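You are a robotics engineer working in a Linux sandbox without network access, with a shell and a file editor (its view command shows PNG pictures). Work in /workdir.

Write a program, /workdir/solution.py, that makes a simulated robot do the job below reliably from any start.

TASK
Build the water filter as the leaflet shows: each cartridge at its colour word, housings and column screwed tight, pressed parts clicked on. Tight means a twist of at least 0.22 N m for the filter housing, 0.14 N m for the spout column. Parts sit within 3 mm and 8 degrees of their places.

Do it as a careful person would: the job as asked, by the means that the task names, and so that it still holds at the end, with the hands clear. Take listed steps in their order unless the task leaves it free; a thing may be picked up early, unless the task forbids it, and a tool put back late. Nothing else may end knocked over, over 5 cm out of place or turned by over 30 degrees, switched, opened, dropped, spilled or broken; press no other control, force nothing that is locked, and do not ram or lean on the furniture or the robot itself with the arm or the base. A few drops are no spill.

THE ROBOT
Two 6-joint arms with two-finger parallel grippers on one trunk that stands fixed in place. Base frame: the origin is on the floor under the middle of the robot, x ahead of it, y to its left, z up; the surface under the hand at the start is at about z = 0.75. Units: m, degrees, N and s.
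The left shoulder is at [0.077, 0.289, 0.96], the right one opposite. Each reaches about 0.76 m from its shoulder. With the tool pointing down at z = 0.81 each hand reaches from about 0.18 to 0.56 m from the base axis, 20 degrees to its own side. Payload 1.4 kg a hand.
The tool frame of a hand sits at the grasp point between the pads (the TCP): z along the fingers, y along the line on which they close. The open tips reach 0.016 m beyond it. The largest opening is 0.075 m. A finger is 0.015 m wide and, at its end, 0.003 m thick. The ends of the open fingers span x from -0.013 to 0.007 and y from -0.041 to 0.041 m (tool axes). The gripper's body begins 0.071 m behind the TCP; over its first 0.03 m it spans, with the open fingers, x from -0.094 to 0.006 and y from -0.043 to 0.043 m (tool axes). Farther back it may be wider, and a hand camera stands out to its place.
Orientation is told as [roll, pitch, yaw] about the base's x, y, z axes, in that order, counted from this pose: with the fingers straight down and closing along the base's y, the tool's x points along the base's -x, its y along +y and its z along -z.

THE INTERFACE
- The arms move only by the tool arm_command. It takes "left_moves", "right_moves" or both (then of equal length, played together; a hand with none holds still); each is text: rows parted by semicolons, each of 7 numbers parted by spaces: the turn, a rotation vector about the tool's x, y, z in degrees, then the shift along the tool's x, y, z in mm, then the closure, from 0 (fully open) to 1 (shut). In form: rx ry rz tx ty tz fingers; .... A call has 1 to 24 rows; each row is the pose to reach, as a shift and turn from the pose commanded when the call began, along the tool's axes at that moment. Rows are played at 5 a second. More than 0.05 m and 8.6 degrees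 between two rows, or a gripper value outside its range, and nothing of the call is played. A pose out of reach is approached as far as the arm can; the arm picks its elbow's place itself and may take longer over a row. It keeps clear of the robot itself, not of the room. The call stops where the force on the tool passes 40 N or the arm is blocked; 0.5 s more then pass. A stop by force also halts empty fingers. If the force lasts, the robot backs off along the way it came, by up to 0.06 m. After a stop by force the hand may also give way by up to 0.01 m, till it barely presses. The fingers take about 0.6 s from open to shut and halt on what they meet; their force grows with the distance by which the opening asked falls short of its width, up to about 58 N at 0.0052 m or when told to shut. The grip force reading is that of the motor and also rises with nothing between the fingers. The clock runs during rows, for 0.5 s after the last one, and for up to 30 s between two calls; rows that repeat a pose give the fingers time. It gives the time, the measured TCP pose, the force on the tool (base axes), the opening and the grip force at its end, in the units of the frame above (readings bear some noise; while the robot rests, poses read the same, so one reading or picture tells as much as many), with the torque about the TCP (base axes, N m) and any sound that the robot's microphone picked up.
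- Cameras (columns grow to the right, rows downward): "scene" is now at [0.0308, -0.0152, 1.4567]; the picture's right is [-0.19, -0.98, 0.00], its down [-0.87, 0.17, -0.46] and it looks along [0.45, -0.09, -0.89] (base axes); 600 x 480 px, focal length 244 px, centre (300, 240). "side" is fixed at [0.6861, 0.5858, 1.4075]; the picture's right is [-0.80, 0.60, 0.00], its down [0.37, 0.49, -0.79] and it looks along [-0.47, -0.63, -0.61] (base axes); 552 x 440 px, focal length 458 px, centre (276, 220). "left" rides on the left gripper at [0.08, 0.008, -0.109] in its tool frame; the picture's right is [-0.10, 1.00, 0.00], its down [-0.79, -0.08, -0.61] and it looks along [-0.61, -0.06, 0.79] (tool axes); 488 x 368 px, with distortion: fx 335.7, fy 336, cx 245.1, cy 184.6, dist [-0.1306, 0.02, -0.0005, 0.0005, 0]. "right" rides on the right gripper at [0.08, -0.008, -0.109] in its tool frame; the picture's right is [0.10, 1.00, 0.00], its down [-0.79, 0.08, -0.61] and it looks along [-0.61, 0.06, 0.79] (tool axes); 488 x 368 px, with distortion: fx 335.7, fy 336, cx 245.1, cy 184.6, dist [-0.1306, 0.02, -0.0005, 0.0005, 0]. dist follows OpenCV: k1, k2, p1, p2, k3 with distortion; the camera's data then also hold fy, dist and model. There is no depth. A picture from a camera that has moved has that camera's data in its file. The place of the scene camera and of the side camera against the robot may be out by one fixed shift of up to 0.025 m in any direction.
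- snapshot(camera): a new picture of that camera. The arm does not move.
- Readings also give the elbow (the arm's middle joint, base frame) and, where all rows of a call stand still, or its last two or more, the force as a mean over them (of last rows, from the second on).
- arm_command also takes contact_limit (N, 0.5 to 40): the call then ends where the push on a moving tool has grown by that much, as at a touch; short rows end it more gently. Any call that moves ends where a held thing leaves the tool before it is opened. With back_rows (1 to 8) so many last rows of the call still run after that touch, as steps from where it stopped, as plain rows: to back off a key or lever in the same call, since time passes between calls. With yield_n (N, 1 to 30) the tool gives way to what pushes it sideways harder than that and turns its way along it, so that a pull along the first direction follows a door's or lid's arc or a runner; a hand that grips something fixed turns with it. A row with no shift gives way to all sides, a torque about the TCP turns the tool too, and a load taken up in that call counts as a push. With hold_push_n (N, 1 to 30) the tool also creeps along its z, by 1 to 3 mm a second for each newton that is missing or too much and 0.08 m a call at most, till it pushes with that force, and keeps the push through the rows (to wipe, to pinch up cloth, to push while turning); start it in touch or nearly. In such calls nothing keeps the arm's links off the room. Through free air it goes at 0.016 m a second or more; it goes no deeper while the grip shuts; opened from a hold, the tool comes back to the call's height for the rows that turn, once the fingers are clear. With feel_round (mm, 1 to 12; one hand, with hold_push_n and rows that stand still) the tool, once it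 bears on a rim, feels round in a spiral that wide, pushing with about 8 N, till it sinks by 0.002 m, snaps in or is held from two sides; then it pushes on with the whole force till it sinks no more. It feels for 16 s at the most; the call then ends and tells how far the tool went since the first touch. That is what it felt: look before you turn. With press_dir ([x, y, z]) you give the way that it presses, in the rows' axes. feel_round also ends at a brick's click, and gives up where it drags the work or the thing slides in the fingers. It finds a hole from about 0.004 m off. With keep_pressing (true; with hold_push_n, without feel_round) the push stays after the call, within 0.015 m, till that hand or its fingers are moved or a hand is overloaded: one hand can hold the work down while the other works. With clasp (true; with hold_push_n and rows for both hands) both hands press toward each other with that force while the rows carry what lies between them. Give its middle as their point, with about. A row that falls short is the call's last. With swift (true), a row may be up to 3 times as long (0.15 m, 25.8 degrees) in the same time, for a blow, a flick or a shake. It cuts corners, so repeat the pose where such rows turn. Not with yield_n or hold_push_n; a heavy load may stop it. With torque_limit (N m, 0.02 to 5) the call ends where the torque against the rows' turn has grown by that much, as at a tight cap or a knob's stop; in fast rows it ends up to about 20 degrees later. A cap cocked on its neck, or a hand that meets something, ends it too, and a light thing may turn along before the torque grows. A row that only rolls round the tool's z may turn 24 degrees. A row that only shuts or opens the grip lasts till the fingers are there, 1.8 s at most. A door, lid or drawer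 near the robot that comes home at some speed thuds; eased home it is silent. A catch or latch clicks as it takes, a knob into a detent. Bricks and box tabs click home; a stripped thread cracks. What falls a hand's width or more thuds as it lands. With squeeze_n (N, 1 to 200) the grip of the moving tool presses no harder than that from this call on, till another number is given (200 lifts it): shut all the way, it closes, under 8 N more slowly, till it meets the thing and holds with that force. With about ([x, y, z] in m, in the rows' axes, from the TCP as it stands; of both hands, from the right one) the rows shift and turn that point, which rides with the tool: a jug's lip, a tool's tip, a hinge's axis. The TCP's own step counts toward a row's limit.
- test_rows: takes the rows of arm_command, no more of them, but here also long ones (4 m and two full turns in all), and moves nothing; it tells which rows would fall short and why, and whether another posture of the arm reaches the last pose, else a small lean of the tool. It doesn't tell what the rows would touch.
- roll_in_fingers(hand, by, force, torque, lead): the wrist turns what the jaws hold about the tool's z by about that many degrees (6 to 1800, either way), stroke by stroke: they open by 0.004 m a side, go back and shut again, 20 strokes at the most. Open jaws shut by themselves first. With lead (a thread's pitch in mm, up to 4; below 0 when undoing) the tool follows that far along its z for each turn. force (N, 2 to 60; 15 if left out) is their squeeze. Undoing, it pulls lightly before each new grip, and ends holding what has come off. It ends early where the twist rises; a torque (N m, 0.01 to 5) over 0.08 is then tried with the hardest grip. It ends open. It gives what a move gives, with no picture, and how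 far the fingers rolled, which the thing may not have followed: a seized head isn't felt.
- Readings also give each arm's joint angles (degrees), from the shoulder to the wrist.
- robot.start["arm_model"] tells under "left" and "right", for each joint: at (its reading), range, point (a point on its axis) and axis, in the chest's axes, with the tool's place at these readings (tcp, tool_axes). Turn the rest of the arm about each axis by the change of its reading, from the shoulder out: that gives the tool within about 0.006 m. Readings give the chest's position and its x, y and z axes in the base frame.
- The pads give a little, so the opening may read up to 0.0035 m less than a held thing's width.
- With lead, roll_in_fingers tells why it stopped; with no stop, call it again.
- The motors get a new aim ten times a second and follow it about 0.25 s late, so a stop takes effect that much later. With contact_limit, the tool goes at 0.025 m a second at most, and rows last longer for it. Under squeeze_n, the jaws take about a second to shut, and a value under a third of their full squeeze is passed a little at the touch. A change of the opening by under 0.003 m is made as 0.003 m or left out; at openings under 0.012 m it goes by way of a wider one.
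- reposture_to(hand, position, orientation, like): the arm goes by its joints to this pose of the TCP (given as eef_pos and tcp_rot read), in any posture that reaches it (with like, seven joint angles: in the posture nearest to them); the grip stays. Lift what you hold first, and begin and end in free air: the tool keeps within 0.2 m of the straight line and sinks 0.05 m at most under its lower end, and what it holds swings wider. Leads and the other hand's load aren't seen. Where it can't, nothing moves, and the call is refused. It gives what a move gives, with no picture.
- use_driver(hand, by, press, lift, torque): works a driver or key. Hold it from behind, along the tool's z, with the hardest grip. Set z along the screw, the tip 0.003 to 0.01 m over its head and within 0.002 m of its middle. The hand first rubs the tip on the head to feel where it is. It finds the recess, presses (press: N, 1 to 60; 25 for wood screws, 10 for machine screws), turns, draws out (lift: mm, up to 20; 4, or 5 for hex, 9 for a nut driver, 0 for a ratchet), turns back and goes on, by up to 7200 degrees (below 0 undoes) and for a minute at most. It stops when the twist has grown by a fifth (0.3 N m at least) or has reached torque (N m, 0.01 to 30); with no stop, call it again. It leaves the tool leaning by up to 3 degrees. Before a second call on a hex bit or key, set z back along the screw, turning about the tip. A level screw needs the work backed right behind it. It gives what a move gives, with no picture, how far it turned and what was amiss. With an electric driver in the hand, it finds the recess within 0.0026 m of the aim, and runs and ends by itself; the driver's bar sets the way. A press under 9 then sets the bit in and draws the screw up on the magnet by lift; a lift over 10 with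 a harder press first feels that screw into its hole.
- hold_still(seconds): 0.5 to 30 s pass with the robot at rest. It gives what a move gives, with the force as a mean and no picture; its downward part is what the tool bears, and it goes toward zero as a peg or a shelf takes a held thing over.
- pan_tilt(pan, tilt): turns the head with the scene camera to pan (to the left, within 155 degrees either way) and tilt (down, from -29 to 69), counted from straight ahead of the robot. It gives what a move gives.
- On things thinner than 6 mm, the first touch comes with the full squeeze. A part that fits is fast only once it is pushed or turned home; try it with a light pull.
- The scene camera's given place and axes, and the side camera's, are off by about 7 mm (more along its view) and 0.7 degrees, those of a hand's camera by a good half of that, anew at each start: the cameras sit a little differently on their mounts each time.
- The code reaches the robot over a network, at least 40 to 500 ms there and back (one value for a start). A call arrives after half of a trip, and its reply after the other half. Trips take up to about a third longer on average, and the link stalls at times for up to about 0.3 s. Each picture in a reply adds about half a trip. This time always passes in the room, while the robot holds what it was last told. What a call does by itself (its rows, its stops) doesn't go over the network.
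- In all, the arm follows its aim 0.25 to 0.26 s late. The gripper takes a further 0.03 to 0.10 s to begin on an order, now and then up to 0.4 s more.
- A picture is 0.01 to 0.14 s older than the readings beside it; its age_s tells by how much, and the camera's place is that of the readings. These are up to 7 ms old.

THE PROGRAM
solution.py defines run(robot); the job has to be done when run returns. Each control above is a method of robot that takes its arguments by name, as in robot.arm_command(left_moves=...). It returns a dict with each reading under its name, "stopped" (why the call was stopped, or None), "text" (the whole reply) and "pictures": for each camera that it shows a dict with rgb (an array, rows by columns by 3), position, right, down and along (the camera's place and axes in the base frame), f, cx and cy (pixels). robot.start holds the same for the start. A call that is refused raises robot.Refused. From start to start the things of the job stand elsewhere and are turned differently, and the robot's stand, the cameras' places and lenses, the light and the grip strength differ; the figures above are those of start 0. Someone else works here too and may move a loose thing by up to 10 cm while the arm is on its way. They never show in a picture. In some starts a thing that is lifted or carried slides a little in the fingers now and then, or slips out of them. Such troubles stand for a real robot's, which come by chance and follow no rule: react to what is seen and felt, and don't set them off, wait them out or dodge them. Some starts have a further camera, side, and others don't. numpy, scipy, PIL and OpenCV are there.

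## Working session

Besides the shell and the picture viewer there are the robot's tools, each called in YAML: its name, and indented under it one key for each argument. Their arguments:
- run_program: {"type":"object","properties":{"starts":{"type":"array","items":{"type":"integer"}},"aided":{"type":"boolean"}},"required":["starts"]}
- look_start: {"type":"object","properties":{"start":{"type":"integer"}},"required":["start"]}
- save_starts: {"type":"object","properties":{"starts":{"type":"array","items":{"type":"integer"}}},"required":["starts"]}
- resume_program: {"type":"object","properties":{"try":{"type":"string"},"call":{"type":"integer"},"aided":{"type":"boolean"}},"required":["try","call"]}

Start 0 reads:
time_s: 0.0
left_eef_pos: [0.3214, 0.0993, 0.9799]
left_tcp_rot: [-1.1, -0.9, -0.1]
left_ft_force: [-0.2, 0.0, 0.0]
left_ft_torque: [-0.02, 0.0, 0.0]
left_width: 0.0751
left_gripper_force: 0.0
left_joint angles: [33.1, 19.4, 0.0, 81.7, 77.6, 89.5, 33.0]
left_elbow: [0.1499, 0.2409, 1.2089]
right_eef_pos: [0.2944, -0.1566, 0.9985]
right_tcp_rot: [0.5, 0.0, 0.0]
right_ft_force: [0.5, -0.2, 0.1]
right_ft_torque: [0.01, 0.0, 0.0]
right_width: 0.0751
right_gripper_force: 0.1
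right_joint angles: [27.0, 8.8, 0.0, 90.8, 80.1, 89.5, 27.0]
right_elbow: [0.1141, -0.273, 1.2212]
chest position: [0.0001, -0.0, 0.9599]
chest axes: [[1.0, -0.0002, 0.0], [0.0002, 1.0, 0.0], [0.0, 0.0, 1.0]]
head pan, tilt: [-11.2, 62.9]
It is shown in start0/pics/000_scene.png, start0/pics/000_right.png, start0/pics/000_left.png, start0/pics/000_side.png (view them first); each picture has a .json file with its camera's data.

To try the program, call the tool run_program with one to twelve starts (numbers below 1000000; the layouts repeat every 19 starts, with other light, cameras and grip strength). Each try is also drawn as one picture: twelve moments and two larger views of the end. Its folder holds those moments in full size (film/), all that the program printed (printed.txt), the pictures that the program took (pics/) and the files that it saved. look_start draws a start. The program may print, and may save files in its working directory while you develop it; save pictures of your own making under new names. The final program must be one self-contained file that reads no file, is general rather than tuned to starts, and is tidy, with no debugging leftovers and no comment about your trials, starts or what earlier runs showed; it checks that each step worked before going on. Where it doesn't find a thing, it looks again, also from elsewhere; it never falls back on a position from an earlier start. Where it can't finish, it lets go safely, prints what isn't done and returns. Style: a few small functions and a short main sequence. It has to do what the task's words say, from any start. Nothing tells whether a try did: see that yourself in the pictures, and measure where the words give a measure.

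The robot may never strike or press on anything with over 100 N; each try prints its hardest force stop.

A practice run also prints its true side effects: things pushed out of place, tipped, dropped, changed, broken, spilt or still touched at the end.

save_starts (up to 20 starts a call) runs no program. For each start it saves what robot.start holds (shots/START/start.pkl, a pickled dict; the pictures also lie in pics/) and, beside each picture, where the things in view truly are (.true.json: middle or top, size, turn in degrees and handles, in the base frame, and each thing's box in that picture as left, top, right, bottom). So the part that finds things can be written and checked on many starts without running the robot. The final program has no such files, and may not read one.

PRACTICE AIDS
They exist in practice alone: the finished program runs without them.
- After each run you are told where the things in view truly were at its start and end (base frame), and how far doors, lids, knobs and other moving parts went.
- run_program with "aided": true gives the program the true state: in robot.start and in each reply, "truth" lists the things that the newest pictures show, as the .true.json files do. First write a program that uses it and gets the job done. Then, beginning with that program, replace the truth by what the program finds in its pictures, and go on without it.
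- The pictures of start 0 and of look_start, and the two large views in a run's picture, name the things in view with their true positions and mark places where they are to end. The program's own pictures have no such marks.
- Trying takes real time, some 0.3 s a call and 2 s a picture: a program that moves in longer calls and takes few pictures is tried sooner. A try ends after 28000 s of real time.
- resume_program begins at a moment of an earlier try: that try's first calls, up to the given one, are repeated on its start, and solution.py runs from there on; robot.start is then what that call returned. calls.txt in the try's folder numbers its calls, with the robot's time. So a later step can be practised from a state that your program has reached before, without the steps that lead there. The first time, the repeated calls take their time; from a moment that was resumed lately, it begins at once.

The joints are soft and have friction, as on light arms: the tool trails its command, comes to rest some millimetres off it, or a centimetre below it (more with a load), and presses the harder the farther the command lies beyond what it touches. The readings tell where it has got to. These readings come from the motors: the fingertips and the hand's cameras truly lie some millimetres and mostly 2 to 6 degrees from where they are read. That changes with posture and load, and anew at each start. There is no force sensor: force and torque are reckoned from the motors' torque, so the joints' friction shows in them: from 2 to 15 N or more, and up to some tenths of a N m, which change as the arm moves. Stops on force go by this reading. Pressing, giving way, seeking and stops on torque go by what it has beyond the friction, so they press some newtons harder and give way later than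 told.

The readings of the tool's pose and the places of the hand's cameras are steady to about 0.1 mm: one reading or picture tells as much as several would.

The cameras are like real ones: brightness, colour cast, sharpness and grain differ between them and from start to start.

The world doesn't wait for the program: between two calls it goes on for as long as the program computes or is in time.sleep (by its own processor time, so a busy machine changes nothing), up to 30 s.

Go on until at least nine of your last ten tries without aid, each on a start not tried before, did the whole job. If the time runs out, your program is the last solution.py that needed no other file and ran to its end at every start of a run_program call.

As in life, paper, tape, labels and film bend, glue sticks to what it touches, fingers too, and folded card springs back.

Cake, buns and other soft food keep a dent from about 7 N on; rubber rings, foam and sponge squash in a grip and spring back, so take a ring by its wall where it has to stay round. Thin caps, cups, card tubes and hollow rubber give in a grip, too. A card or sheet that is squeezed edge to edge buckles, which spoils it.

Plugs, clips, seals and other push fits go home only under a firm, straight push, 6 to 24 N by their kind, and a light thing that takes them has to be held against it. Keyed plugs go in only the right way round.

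```bash
cd /workdir; ls -laR . | head -60; nproc; free -g; python3 -c "import sys, numpy, scipy, cv2, PIL; print(sys.version, numpy.__version__, scipy.__version__, cv2.__version__, PIL.__version__)"
```

```text
.:
total 16
drwxr-xr-x  4 agent agent 4096 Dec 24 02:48 .
drwxr-xr-x 22 root  root  4096 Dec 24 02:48 ..
drwxr-xr-x  2 agent agent 4096 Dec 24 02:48 pics
drwxr-xr-x  3 agent agent 4096 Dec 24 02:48 start0

./pics:
total 8
drwxr-xr-x 2 agent agent 4096 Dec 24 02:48 .
drwxr-xr-x 4 agent agent 4096 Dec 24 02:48 ..

./start0:
total 12
drwxr-xr-x 3 agent agent 4096 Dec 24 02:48 .
drwxr-xr-x 4 agent agent 4096 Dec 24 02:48 ..
drwxr-xr-x 2 agent agent 4096 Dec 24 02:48 pics

./start0/pics:
total 1344
drwxr-xr-x 2 agent agent   4096 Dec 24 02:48 .
drwxr-xr-x 3 agent agent   4096 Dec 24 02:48 ..
-rw-r--r-- 1 agent agent    275 Jan  1  1970 000_left.json
-rw-r--r-- 1 agent agent 224096 Jan  1  1970 000_left.png
-rw-r--r-- 1 agent agent    276 Jan  1  1970 000_right.json
-rw-r--r-- 1 agent agent 283716 Jan  1  1970 000_right.png
-rw-r--r-- 1 agent agent    198 Jan  1  1970 000_scene.json
-rw-r--r-- 1 agent agent 484994 Jan  1  1970 000_scene.png
-rw-r--r-- 1 agent agent    197 Jan  1  1970 000_side.json
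-rw-r--r-- 1 agent agent 349612 Jan  1  1970 000_side.png
2
               total        used        free      shared  buff/cache   available
Mem:               3           0           3           0           0           3
Swap:              0           0           0
3.13.15 (main, Aug  5 2026, 12:25:43) [GCC 15.3.0] 2.3.5 1.16.1 4.12.0 12.3.0
```

View /workdir/start0/pics/000_scene.png

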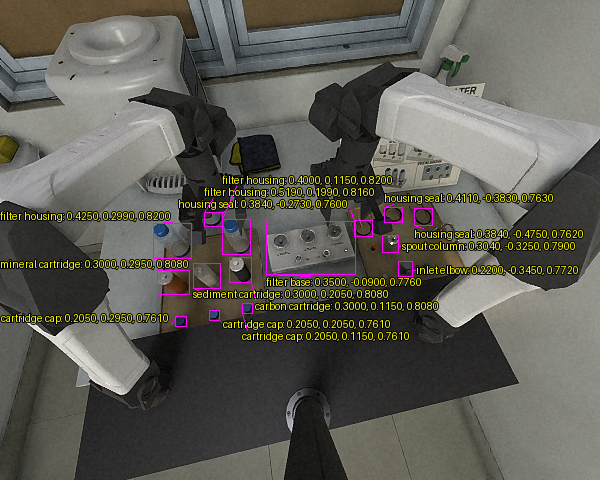

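View /workdir/start0/pics/000_right.png

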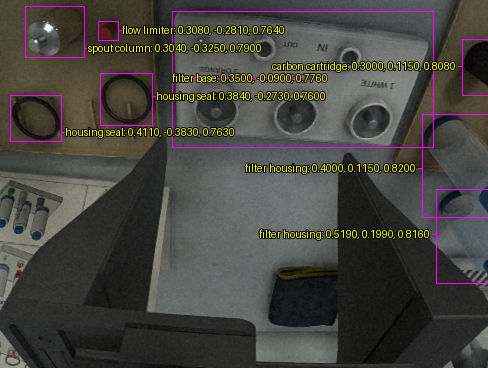

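View /workdir/start0/pics/000_left.png

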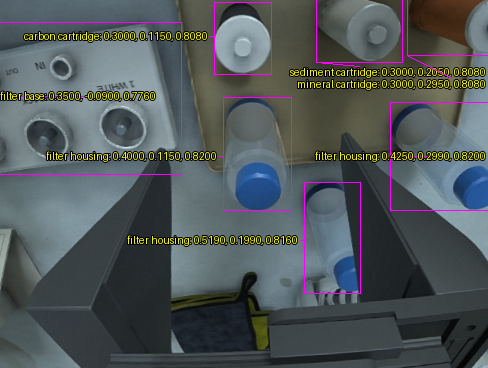

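View /workdir/start0/pics/000_side.png

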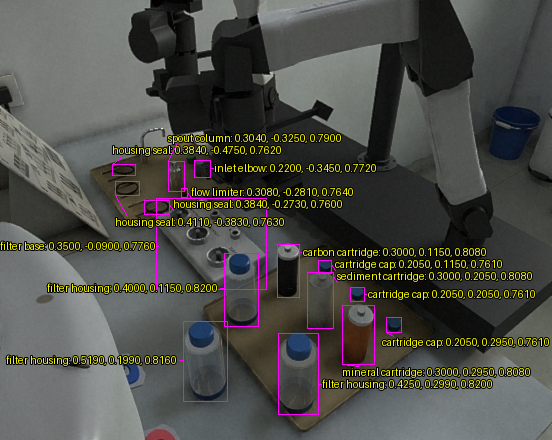

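save_starts:
  starts: [0,1,2,3,4,5,6,7,8,9,10,11,12,13,14,15,16,17,18]

```text
shots/0: start.pkl, pics/000_scene.true.json, pics/000_right.true.json, pics/000_left.true.json, pics/000_side.true.json
shots/1: start.pkl, pics/000_scene.true.json, pics/000_right.true.json, pics/000_left.true.json, pics/000_side.true.json
shots/2: start.pkl, pics/000_scene.true.json, pics/000_right.true.json, pics/000_left.true.json, pics/000_side.true.json
shots/3: start.pkl, pics/000_scene.true.json, pics/000_right.true.json, pics/000_left.true.json, pics/000_side.true.json
shots/4: start.pkl, pics/000_scene.true.json, pics/000_right.true.json, pics/000_left.true.json, pics/000_side.true.json
shots/5: start.pkl, pics/000_scene.true.json, pics/000_right.true.json, pics/000_left.true.json, pics/000_side.true.json
shots/6: start.pkl, pics/000_scene.true.json, pics/000_right.true.json, pics/000_left.true.json, pics/000_side.true.json
shots/7: start.pkl, pics/000_scene.true.json, pics/000_right.true.json, pics/000_left.true.json, pics/000_side.true.json
shots/8: start.pkl, pics/000_scene.true.json, pics/000_right.true.json, pics/000_left.true.json, pics/000_side.true.json
shots/9: start.pkl, pics/000_scene.true.json, pics/000_right.true.json, pics/000_left.true.json, pics/000_side.true.json
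shots/10: start.pkl, pics/000_scene.true.json, pics/000_right.true.json, pics/000_left.true.json, pics/000_side.true.json
shots/11: start.pkl, pics/000_scene.true.json, pics/000_right.true.json, pics/000_left.true.json, pics/000_side.true.json
shots/12: start.pkl, pics/000_scene.true.json, pics/000_right.true.json, pics/000_left.true.json, pics/000_side.true.json
shots/13: start.pkl, pics/000_scene.true.json, pics/000_right.true.json, pics/000_left.true.json, pics/000_side.true.json
shots/14: start.pkl, pics/000_scene.true.json, pics/000_right.true.json, pics/000_left.true.json, pics/000_side.true.json
shots/15: start.pkl, pics/000_scene.true.json, pics/000_right.true.json, pics/000_left.true.json, pics/000_side.true.json
shots/16: start.pkl, pics/000_scene.true.json, pics/000_right.true.json, pics/000_left.true.json, pics/000_side.true.json
shots/17: start.pkl, pics/000_scene.true.json, pics/000_right.true.json, pics/000_left.true.json, pics/000_side.true.json
shots/18: start.pkl, pics/000_scene.true.json, pics/000_right.true.json, pics/000_left.true.json, pics/000_side.true.json
```

```bash
cd /workdir; cat start0/pics/*.json; ls shots shots/0 shots/0/pics
```

```text
{"position": [0.2403, 0.1095, 1.0871], "right": [0.0994, 0.9949, -0.0165], "down": [0.7775, -0.0673, 0.6252], "along": [0.621, -0.075, -0.7802], "f": 335.7, "cx": 245.1, "cy": 184.6, "fy": 336.0, "dist": [-0.1306, 0.02, -0.0005, 0.0005, 0], "model": "radial", "age_s": 0.051}{"position": [0.2141, -0.1642, 1.1084], "right": [-0.0969, 0.9952, 0.0109], "down": [0.7866, 0.0699, 0.6134], "along": [0.6098, 0.0681, -0.7897], "f": 335.7, "cx": 245.1, "cy": 184.6, "fy": 336.0, "dist": [-0.1306, 0.02, -0.0005, 0.0005, 0], "model": "radial", "age_s": 0.055}{"position": [0.0308, -0.0152, 1.4567], "right": [-0.1938,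 -0.981, 0.0], "down": [-0.8736, 0.1726, -0.455], "along": [0.4464, -0.0882, -0.8905], "f": 244.2, "cx": 300.0, "cy": 240.0, "age_s": 0.052}{"position": [0.6861, 0.5858, 1.4075], "right": [-0.8003, 0.5996, 0.0], "down": [0.3679, 0.491, -0.7897], "along": [-0.4735, -0.6319, -0.6135], "f": 458.2, "cx": 276.0, "cy": 220.0, "age_s": 0.055}shots:
0
1
10
11
12
13
14
15
16
17
18
2
3
4
5
6
7
8
9

shots/0:
pics
start.pkl

shots/0/pics:
000_left.json
000_left.png
000_left.true.json
000_right.json
000_right.png
000_right.true.json
000_scene.json
000_scene.png
000_scene.true.json
000_side.json
000_side.png
000_side.true.json
```

```bash
cd /workdir; python3 -c "
import json,pickle
d=json.load(open('shots/0/pics/000_scene.true.json'))
print(type(d))
for x in (d if isinstance(d,list) else d.items()): print(x)
s=pickle.load(open('shots/0/start.pkl','rb'))
for k,v in s.items():
    if k=='pictures': print({c:{kk:(vv if kk!='rgb' else vv.shape) for kk,vv in p.items()} for c,p in v.items()})
    else: print(k,':',v)
"
```

```text
<class 'dict'>
('time_s', 0.0)
('things', [{'name': 'filter base', 'centre': [0.35, -0.09, 0.776], 'size': [0.25, 0.126, 0.051], 'yaw': -90.0, 'tilt': 0, 'foot_top_z': [0.75, 0.801], 'box': [266, 221, 355, 274]}, {'name': 'housing seal', 'centre': [0.384, -0.273, 0.76], 'size': [0.056, 0.056, 0.004], 'yaw': 130.0, 'tilt': 8, 'foot_top_z': [0.752, 0.767], 'box': [354, 220, 372, 236]}, {'name': 'sediment cartridge', 'centre': [0.3, 0.205, 0.808], 'size': [0.038, 0.038, 0.108], 'yaw': -90.0, 'tilt': 0, 'foot_top_z': [0.754, 0.862], 'box': [193, 263, 220, 288]}, {'name': 'cartridge cap', 'centre': [0.205, 0.295, 0.761], 'size': [0.024, 0.024, 0.014], 'yaw': -90.0, 'tilt': 0, 'foot_top_z': [0.754, 0.768], 'box': [175, 316, 186, 326]}, {'name': 'housing seal', 'centre':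 [0.411, -0.383, 0.763], 'size': [0.056, 0.056, 0.004], 'yaw': -91.0, 'tilt': 0, 'foot_top_z': [0.761, 0.765], 'box': [384, 207, 402, 222]}, {'name': 'carbon cartridge', 'centre': [0.3, 0.115, 0.808], 'size': [0.038, 0.038, 0.108], 'yaw': -90.0, 'tilt': 0, 'foot_top_z': [0.754, 0.862], 'box': [229, 257, 251, 282]}, {'name': 'cartridge cap', 'centre': [0.205, 0.205, 0.761], 'size': [0.024, 0.024, 0.014], 'yaw': -90.0, 'tilt': 0, 'foot_top_z': [0.754, 0.768], 'box': [209, 310, 219, 320]}, {'name': 'housing seal', 'centre': [0.384, -0.475, 0.762], 'size': [0.056, 0.056, 0.004], 'yaw': -113.0, 'tilt': 12, 'foot_top_z': [0.752, 0.772], 'box': [414, 208, 432, 225]}, {'name': 'mineral cartridge', 'centre': [0.3, 0.295, 0.808], 'size': [0.038, 0.038, 0.108], 'yaw': -90.0, 'tilt': 0, 'foot_top_z': [0.754, 0.862], 'box': [157, 270, 189, 294]}, {'name': 'cartridge cap', 'centre': [0.205, 0.115, 0.761], 'size': [0.024, 0.024, 0.014], 'yaw': -90.0, 'tilt': 0, 'foot_top_z': [0.754, 0.768], 'box': [242, 303, 252, 313]}, {'name': 'flow limiter', 'centre': [0.308, -0.281, 0.764], 'size': [0.013, 0.013, 0.02], 'yaw': -91.0, 'tilt': 0, 'foot_top_z': [0.754, 0.774]}, {'name': 'filter housing', 'centre': [0.425, 0.299, 0.82], 'size': [0.054, 0.054, 0.133], 'yaw': -16.0, 'tilt': 0, 'foot_top_z': [0.754, 0.887], 'box': [153, 223, 191, 258]}, {'name': 'filter housing', 'centre': [0.519, 0.199, 0.816], 'size': [0.054, 0.054, 0.133], 'yaw': 158.0, 'tilt': 0, 'foot_top_z': [0.75, 0.883], 'box': [204, 212, 222, 226]}, {'name': 'filter housing', 'centre': [0.4, 0.115, 0.82], 'size': [0.054, 0.054, 0.133], 'yaw': -90.0, 'tilt': 0, 'foot_top_z': [0.754, 0.887], 'box': [222, 219, 250, 254]}, {'name': 'inlet elbow', 'centre': [0.22, -0.345, 0.772], 'size': [0.029, 0.043, 0.037], 'yaw': -91.0, 'tilt': 0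, 'foot_top_z': [0.754, 0.791], 'box': [398, 261, 412, 276]}, {'name': 'spout column', 'centre': [0.304, -0.325, 0.79], 'size': [0.03, 0.03, 0.073], 'yaw': -124.0, 'tilt': 0, 'foot_top_z': [0.754, 0.827], 'box': [382, 235, 398, 252]}])
stopped : None
text : time_s: 0.0
left_eef_pos: [0.3214, 0.0993, 0.9799]
left_tcp_rot: [-1.1, -0.9, -0.1]
left_ft_force: [-0.2, 0.0, 0.0]
left_ft_torque: [-0.02, 0.0, 0.0]
left_width: 0.0751
left_gripper_force: 0.0
left_joint angles: [33.1, 19.4, 0.0, 81.7, 77.6, 89.5, 33.0]
left_elbow: [0.1499, 0.2409, 1.2089]
right_eef_pos: [0.2944, -0.1566, 0.9985]
right_tcp_rot: [0.5, 0.0, 0.0]
right_ft_force: [0.5, -0.2, 0.1]
right_ft_torque: [0.01, 0.0, 0.0]
right_width: 0.0751
right_gripper_force: 0.1
right_joint angles: [27.0, 8.8, 0.0, 90.8, 80.1, 89.5, 27.0]
right_elbow: [0.1141, -0.273, 1.2212]
chest position: [0.0001, -0.0, 0.9599]
chest axes: [[1.0, -0.0002, 0.0], [0.0002, 1.0, 0.0], [0.0, 0.0, 1.0]]
head pan, tilt: [-11.2, 62.9]
time_s : 0.0
left_eef_pos : [0.3214, 0.0993, 0.9799]
left_tcp_rot : [-1.1, -0.9, -0.1]
left_ft_force : [-0.2, 0.0, 0.0]
left_ft_torque : [-0.02, 0.0, 0.0]
left_width : 0.0751
left_gripper_force : 0.0
left_joint angles : [33.1, 19.4, 0.0, 81.7, 77.6, 89.5, 33.0]
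left_elbow : [0.1499, 0.2409, 1.2089]
right_eef_pos : [0.2944, -0.1566, 0.9985]
right_tcp_rot : [0.5, 0.0, 0.0]
right_ft_force : [0.5, -0.2, 0.1]
right_ft_torque : [0.01, 0.0, 0.0]
right_width : 0.0751
right_gripper_force : 0.1
right_joint angles : [27.0, 8.8, 0.0, 90.8, 80.1, 89.5, 27.0]
right_elbow : [0.1141, -0.273, 1.2212]
chest position : [0.0001, -0.0, 0.9599]
chest axes : [[1.0, -0.0002, 0.0], [0.0002, 1.0, 0.0], [0.0, 0.0, 1.0]]
head pan, tilt : [-11.2, 62.9]
{'scene': {'position': array([ 0.0308, -0.0152,  1.4567]), 'right': array([-0.1938, -0.981 ,  0.    ]), 'down': array([-0.8736,  0.1726, -0.455 ]), 'along': array([ 0.4464, -0.0882, -0.8905]), 'f': 244.2, 'cx': 300.0, 'cy': 240.0, 'age_s': 0.052, 'rgb': (480, 600, 3)}, 'right': {'position': array([ 0.2141, -0.1642,  1.1084]), 'right': array([-0.0969,  0.9952,  0.0109]), 'down': array([0.7866, 0.0699, 0.6134]), 'along': array([ 0.6098,  0.0681, -0.7897]), 'f': 335.7, 'cx': 245.1, 'cy': 184.6, 'fy': 336.0, 'dist': array([-0.1306,  0.02  , -0.0005,  0.0005,  0.    ]), 'model': 'radial', 'age_s': 0.055, 'rgb': (368, 488, 3)}, 'left': {'position': array([0.2403, 0.1095, 1.0871]), 'right': array([ 0.0994,  0.9949, -0.0165]), 'down': array([ 0.7775, -0.0673,  0.6252]), 'along': array([ 0.621 , -0.075 , -0.7802]), 'f': 335.7, 'cx': 245.1, 'cy': 184.6, 'fy': 336.0, 'dist': array([-0.1306,  0.02  , -0.0005,  0.0005,  0.    ]), 'model': 'radial', 'age_s': 0.051, 'rgb': (368, 488, 3)}, 'side': {'position': array([0.6861, 0.5858, 1.4075]), 'right': array([-0.8003,  0.5996,  0.    ]), 'down': array([ 0.3679,  0.491 , -0.7897]), 'along': array([-0.4735, -0.6319, -0.6135]), 'f': 458.2, 'cx': 276.0, 'cy': 220.0, 'age_s': 0.055, 'rgb': (440, 552, 3)}}
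arm_model : {'left': {'at': [33.11, 19.39, 0.0, 81.66, 77.62, 89.55, 33.04], 'range': [[-148.0, 173.0], [-88.0, 118.0], [0.0, 0.0], [2.0, 175.0], [-88.0, 88.0], [2.0, 178.0], [-118.0, 118.0]], 'point': [[0.06, 0.3, -0.0409], [0.0767, 0.2891, 0.0], [0.0767, 0.2891, 0.0], [0.1502, 0.2412, 0.249], [0.3612, 0.1036, 0.2609], [0.3958, 0.0811, 0.1879], [0.3632, 0.102, 0.1517]], 'axis': [[0.0, 0.0, -1.0], [0.5462, 0.8377, 0.0], [0.0, 0.0, 0.0], [0.5462, 0.8377, 0.0], [0.5462, 0.8377, 0.0], [0.8374, -0.546, 0.0232], [-0.0151, 0.0193, 0.9997]], 'slides': [False, False, False, False, False, False, False], 'tcp': [0.3212, 0.0995, 0.02], 'tool_axes': [[-0.9999, 0.0011, -0.0152], [0.0014, 0.9998, -0.0193], [0.0151, -0.0193, -0.9997]]}, 'right': {'at': [27.01, 8.83, 0.0, 90.8, 80.11, 89.52, 27.04], 'range': [[-148.0, 173.0], [-88.0, 118.0], [0.0, 0.0], [2.0, 175.0], [-88.0, 88.0], [2.0, 178.0], [-118.0, 118.0]], 'point': [[0.06, -0.3, -0.0409], [0.0778, -0.2909, 0.0], [0.0778, -0.2909, 0.0], [0.1139, -0.2725, 0.2609], [0.3381, -0.1582, 0.279], [0.3736, -0.1401, 0.2052], [0.3384, -0.1577, 0.1697]], 'axis': [[0.0, 0.0, 1.0], [-0.4542, 0.8909, 0.0], [0.0, 0.0, 0.0], [-0.4542, 0.8909, 0.0], [-0.4542, 0.8909, 0.0], [-0.8909, -0.4542, -0.0044], [0.0002, 0.0094, -1.0]], 'slides': [False, False, False, False, False, False, False], 'tcp': [0.2944, -0.1565, 0.0387], 'tool_axes': [[-1.0, 0.0003, -0.0002], [0.0003, 1.0, 0.0094], [0.0002, 0.0094, -1.0]]}}
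```

```bash
cd /workdir; mkdir -p v; python3 -c "
from PIL import Image
im=Image.open('shots/0/pics/000_scene.png').crop((130,60,520,350)).resize((1560,1160),Image.LANCZOS); im.save('v/a.png')
im=Image.open('shots/0/pics/000_side.png').crop((0,100,450,440)).resize((1350,1020),Image.LANCZOS); im.save('v/b.png')
"
```

```text
(no output)
```

View /workdir/v/a.png

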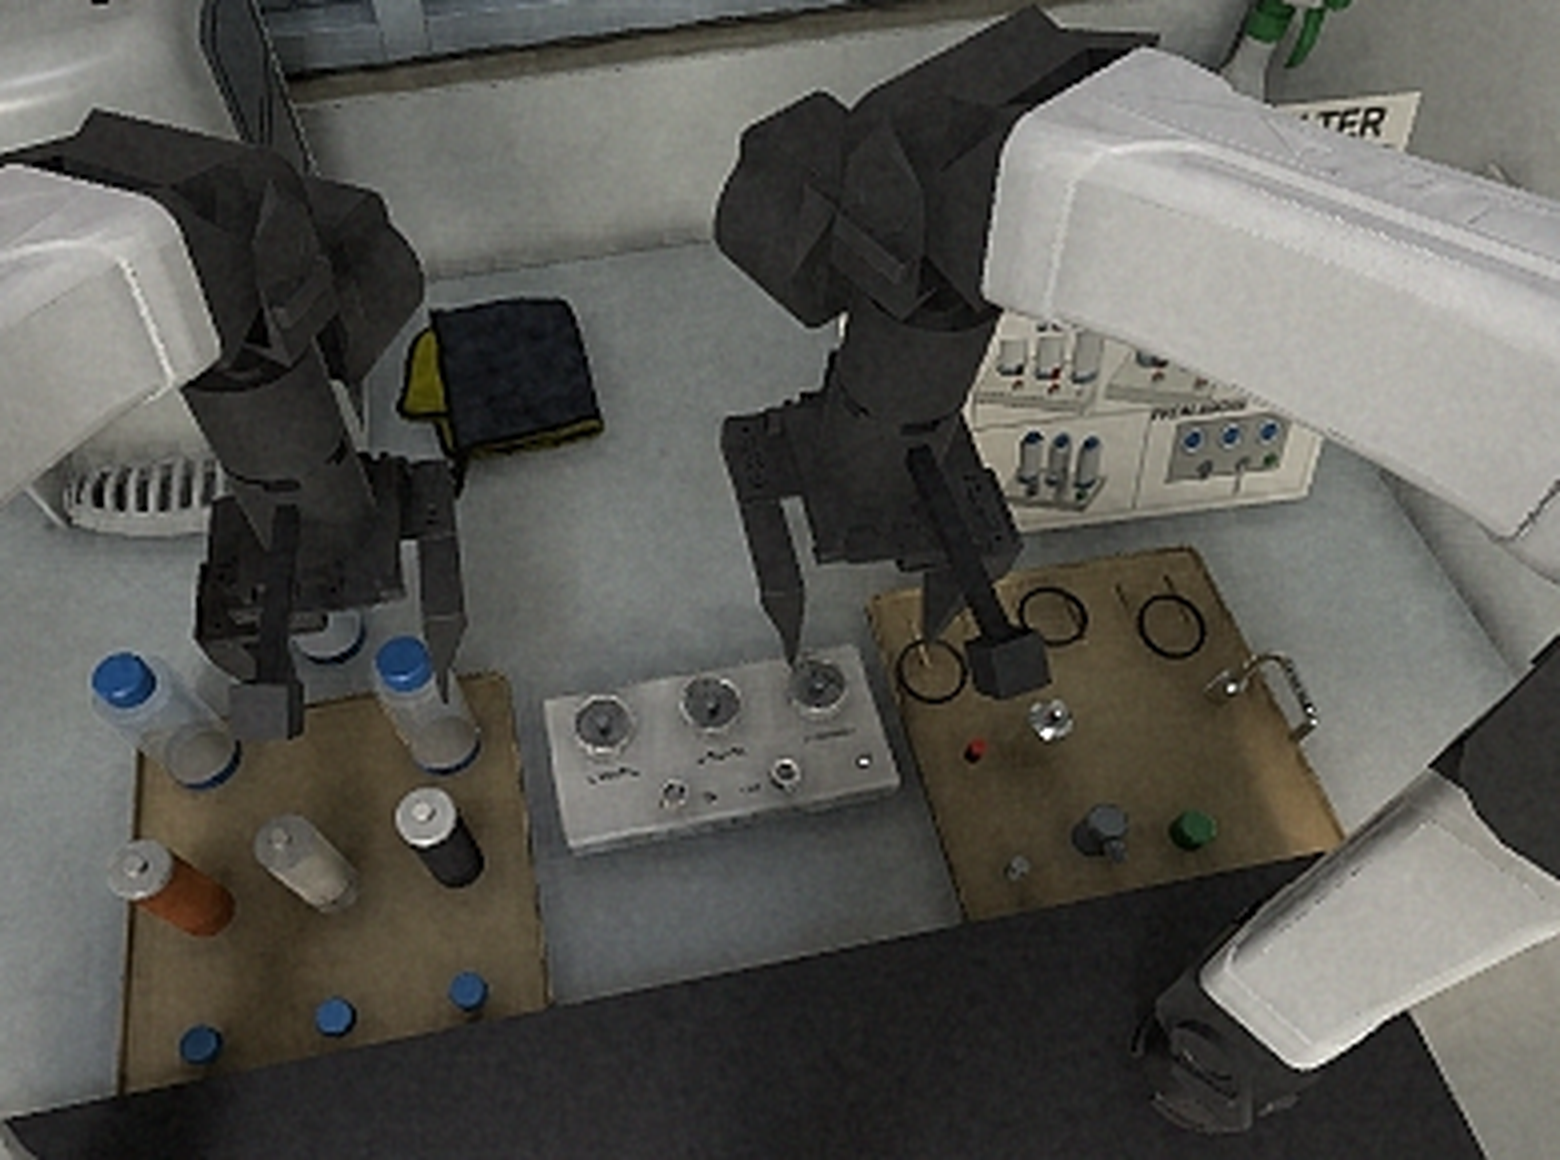

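View /workdir/v/b.png

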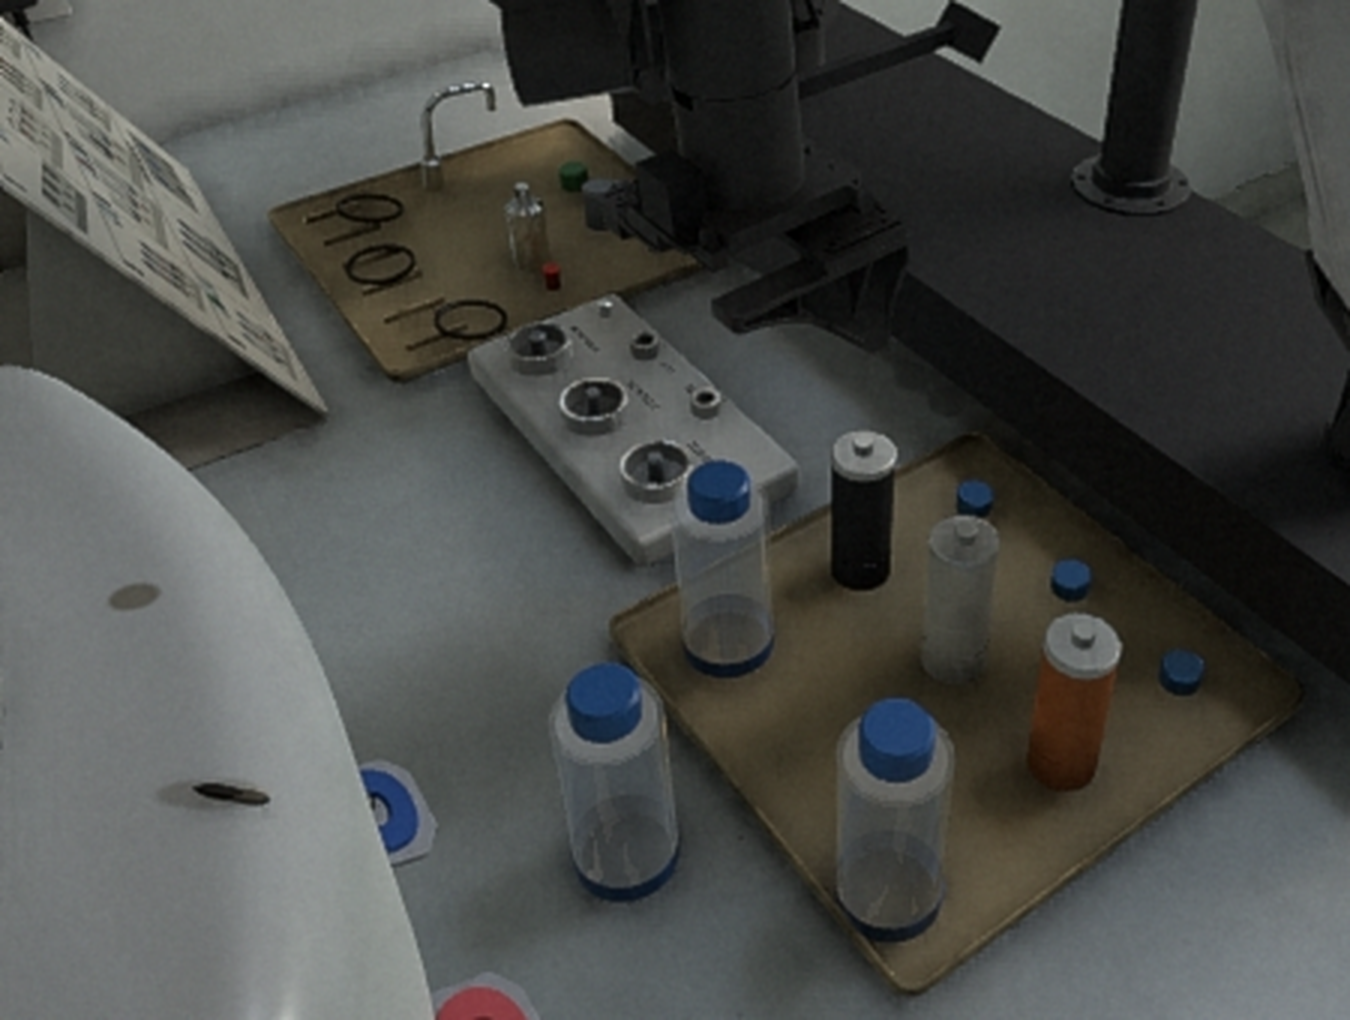

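```bash
cd /workdir; python3 -c "
import json,glob,pickle
for s in range(19):
    T={}
    for f in glob.glob(f'shots/{s}/pics/*.true.json'):
        for t in json.load(open(f))['things']:
            T[(t['name'],tuple(t['centre']))]=t
    st=pickle.load(open(f'shots/{s}/start.pkl','rb'))
    print('START',s,list(st['pictures']),st['head pan, tilt'],st['left_eef_pos'],st['right_eef_pos'],st['chest position'])
    if s<4:
      for k in sorted(T): t=T[k]; print('   ',t['name'],t['centre'],t['size'],t['yaw'],t['tilt'],t['foot_top_z'], {a:b for a,b in t.items() if a not in ('name','centre','size','yaw','tilt','foot_top_z','box')})
    else:
      print('   ',[(T[k]['centre'],T[k]['yaw']) for k in T if k[0]=='filter base'], len(T))
"
python3 -c "
from PIL import Image
W=Image.new('RGB',(1800,1440))
for i in range(1,10):
    W.paste(Image.open(f'/workdir/shots/{i}/pics/000_scene.png'),(((i-1)%3)*600,((i-1)//3)*480))
W.save('/workdir/v/a.png')
"
```

```text
START 0 ['scene', 'right', 'left', 'side'] [-11.2, 62.9] [0.3214, 0.0993, 0.9799] [0.2944, -0.1566, 0.9985] [0.0001, -0.0, 0.9599]
    carbon cartridge [0.3, 0.115, 0.808] [0.038, 0.038, 0.108] -90.0 0 [0.754, 0.862] {}
    cartridge cap [0.205, 0.115, 0.761] [0.024, 0.024, 0.014] -90.0 0 [0.754, 0.768] {}
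    cartridge cap [0.205, 0.205, 0.761] [0.024, 0.024, 0.014] -90.0 0 [0.754, 0.768] {}
    cartridge cap [0.205, 0.295, 0.761] [0.024, 0.024, 0.014] -90.0 0 [0.754, 0.768] {}
    filter base [0.35, -0.09, 0.776] [0.25, 0.126, 0.051] -90.0 0 [0.75, 0.801] {}
    filter housing [0.4, 0.115, 0.82] [0.054, 0.054, 0.133] -90.0 0 [0.754, 0.887] {}
    filter housing [0.425, 0.299, 0.82] [0.054, 0.054, 0.133] -16.0 0 [0.754, 0.887] {}
    filter housing [0.519, 0.199, 0.816] [0.054, 0.054, 0.133] 158.0 0 [0.75, 0.883] {}
    flow limiter [0.308, -0.281, 0.764] [0.013, 0.013, 0.02] -91.0 0 [0.754, 0.774] {}
    housing seal [0.384, -0.475, 0.762] [0.056, 0.056, 0.004] -113.0 12 [0.752, 0.772] {}
    housing seal [0.384, -0.273, 0.76] [0.056, 0.056, 0.004] 130.0 8 [0.752, 0.767] {}
    housing seal [0.411, -0.383, 0.763] [0.056, 0.056, 0.004] -91.0 0 [0.761, 0.765] {}
    inlet elbow [0.22, -0.345, 0.772] [0.029, 0.043, 0.037] -91.0 0 [0.754, 0.791] {}
    mineral cartridge [0.3, 0.295, 0.808] [0.038, 0.038, 0.108] -90.0 0 [0.754, 0.862] {}
    sediment cartridge [0.3, 0.205, 0.808] [0.038, 0.038, 0.108] -90.0 0 [0.754, 0.862] {}
    spout column [0.304, -0.325, 0.79] [0.03, 0.03, 0.073] -124.0 0 [0.754, 0.827] {}Traceback (most recent call last):
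  File "<string>", line 9, in <module>
    print('START',s,list(st['pictures']),st['head pan, tilt'],st['left_eef_pos'],st['right_eef_pos'],st['chest position'])
                                         ~~^^^^^^^^^^^^^^^^^^
KeyError: 'head pan, tilt'
```

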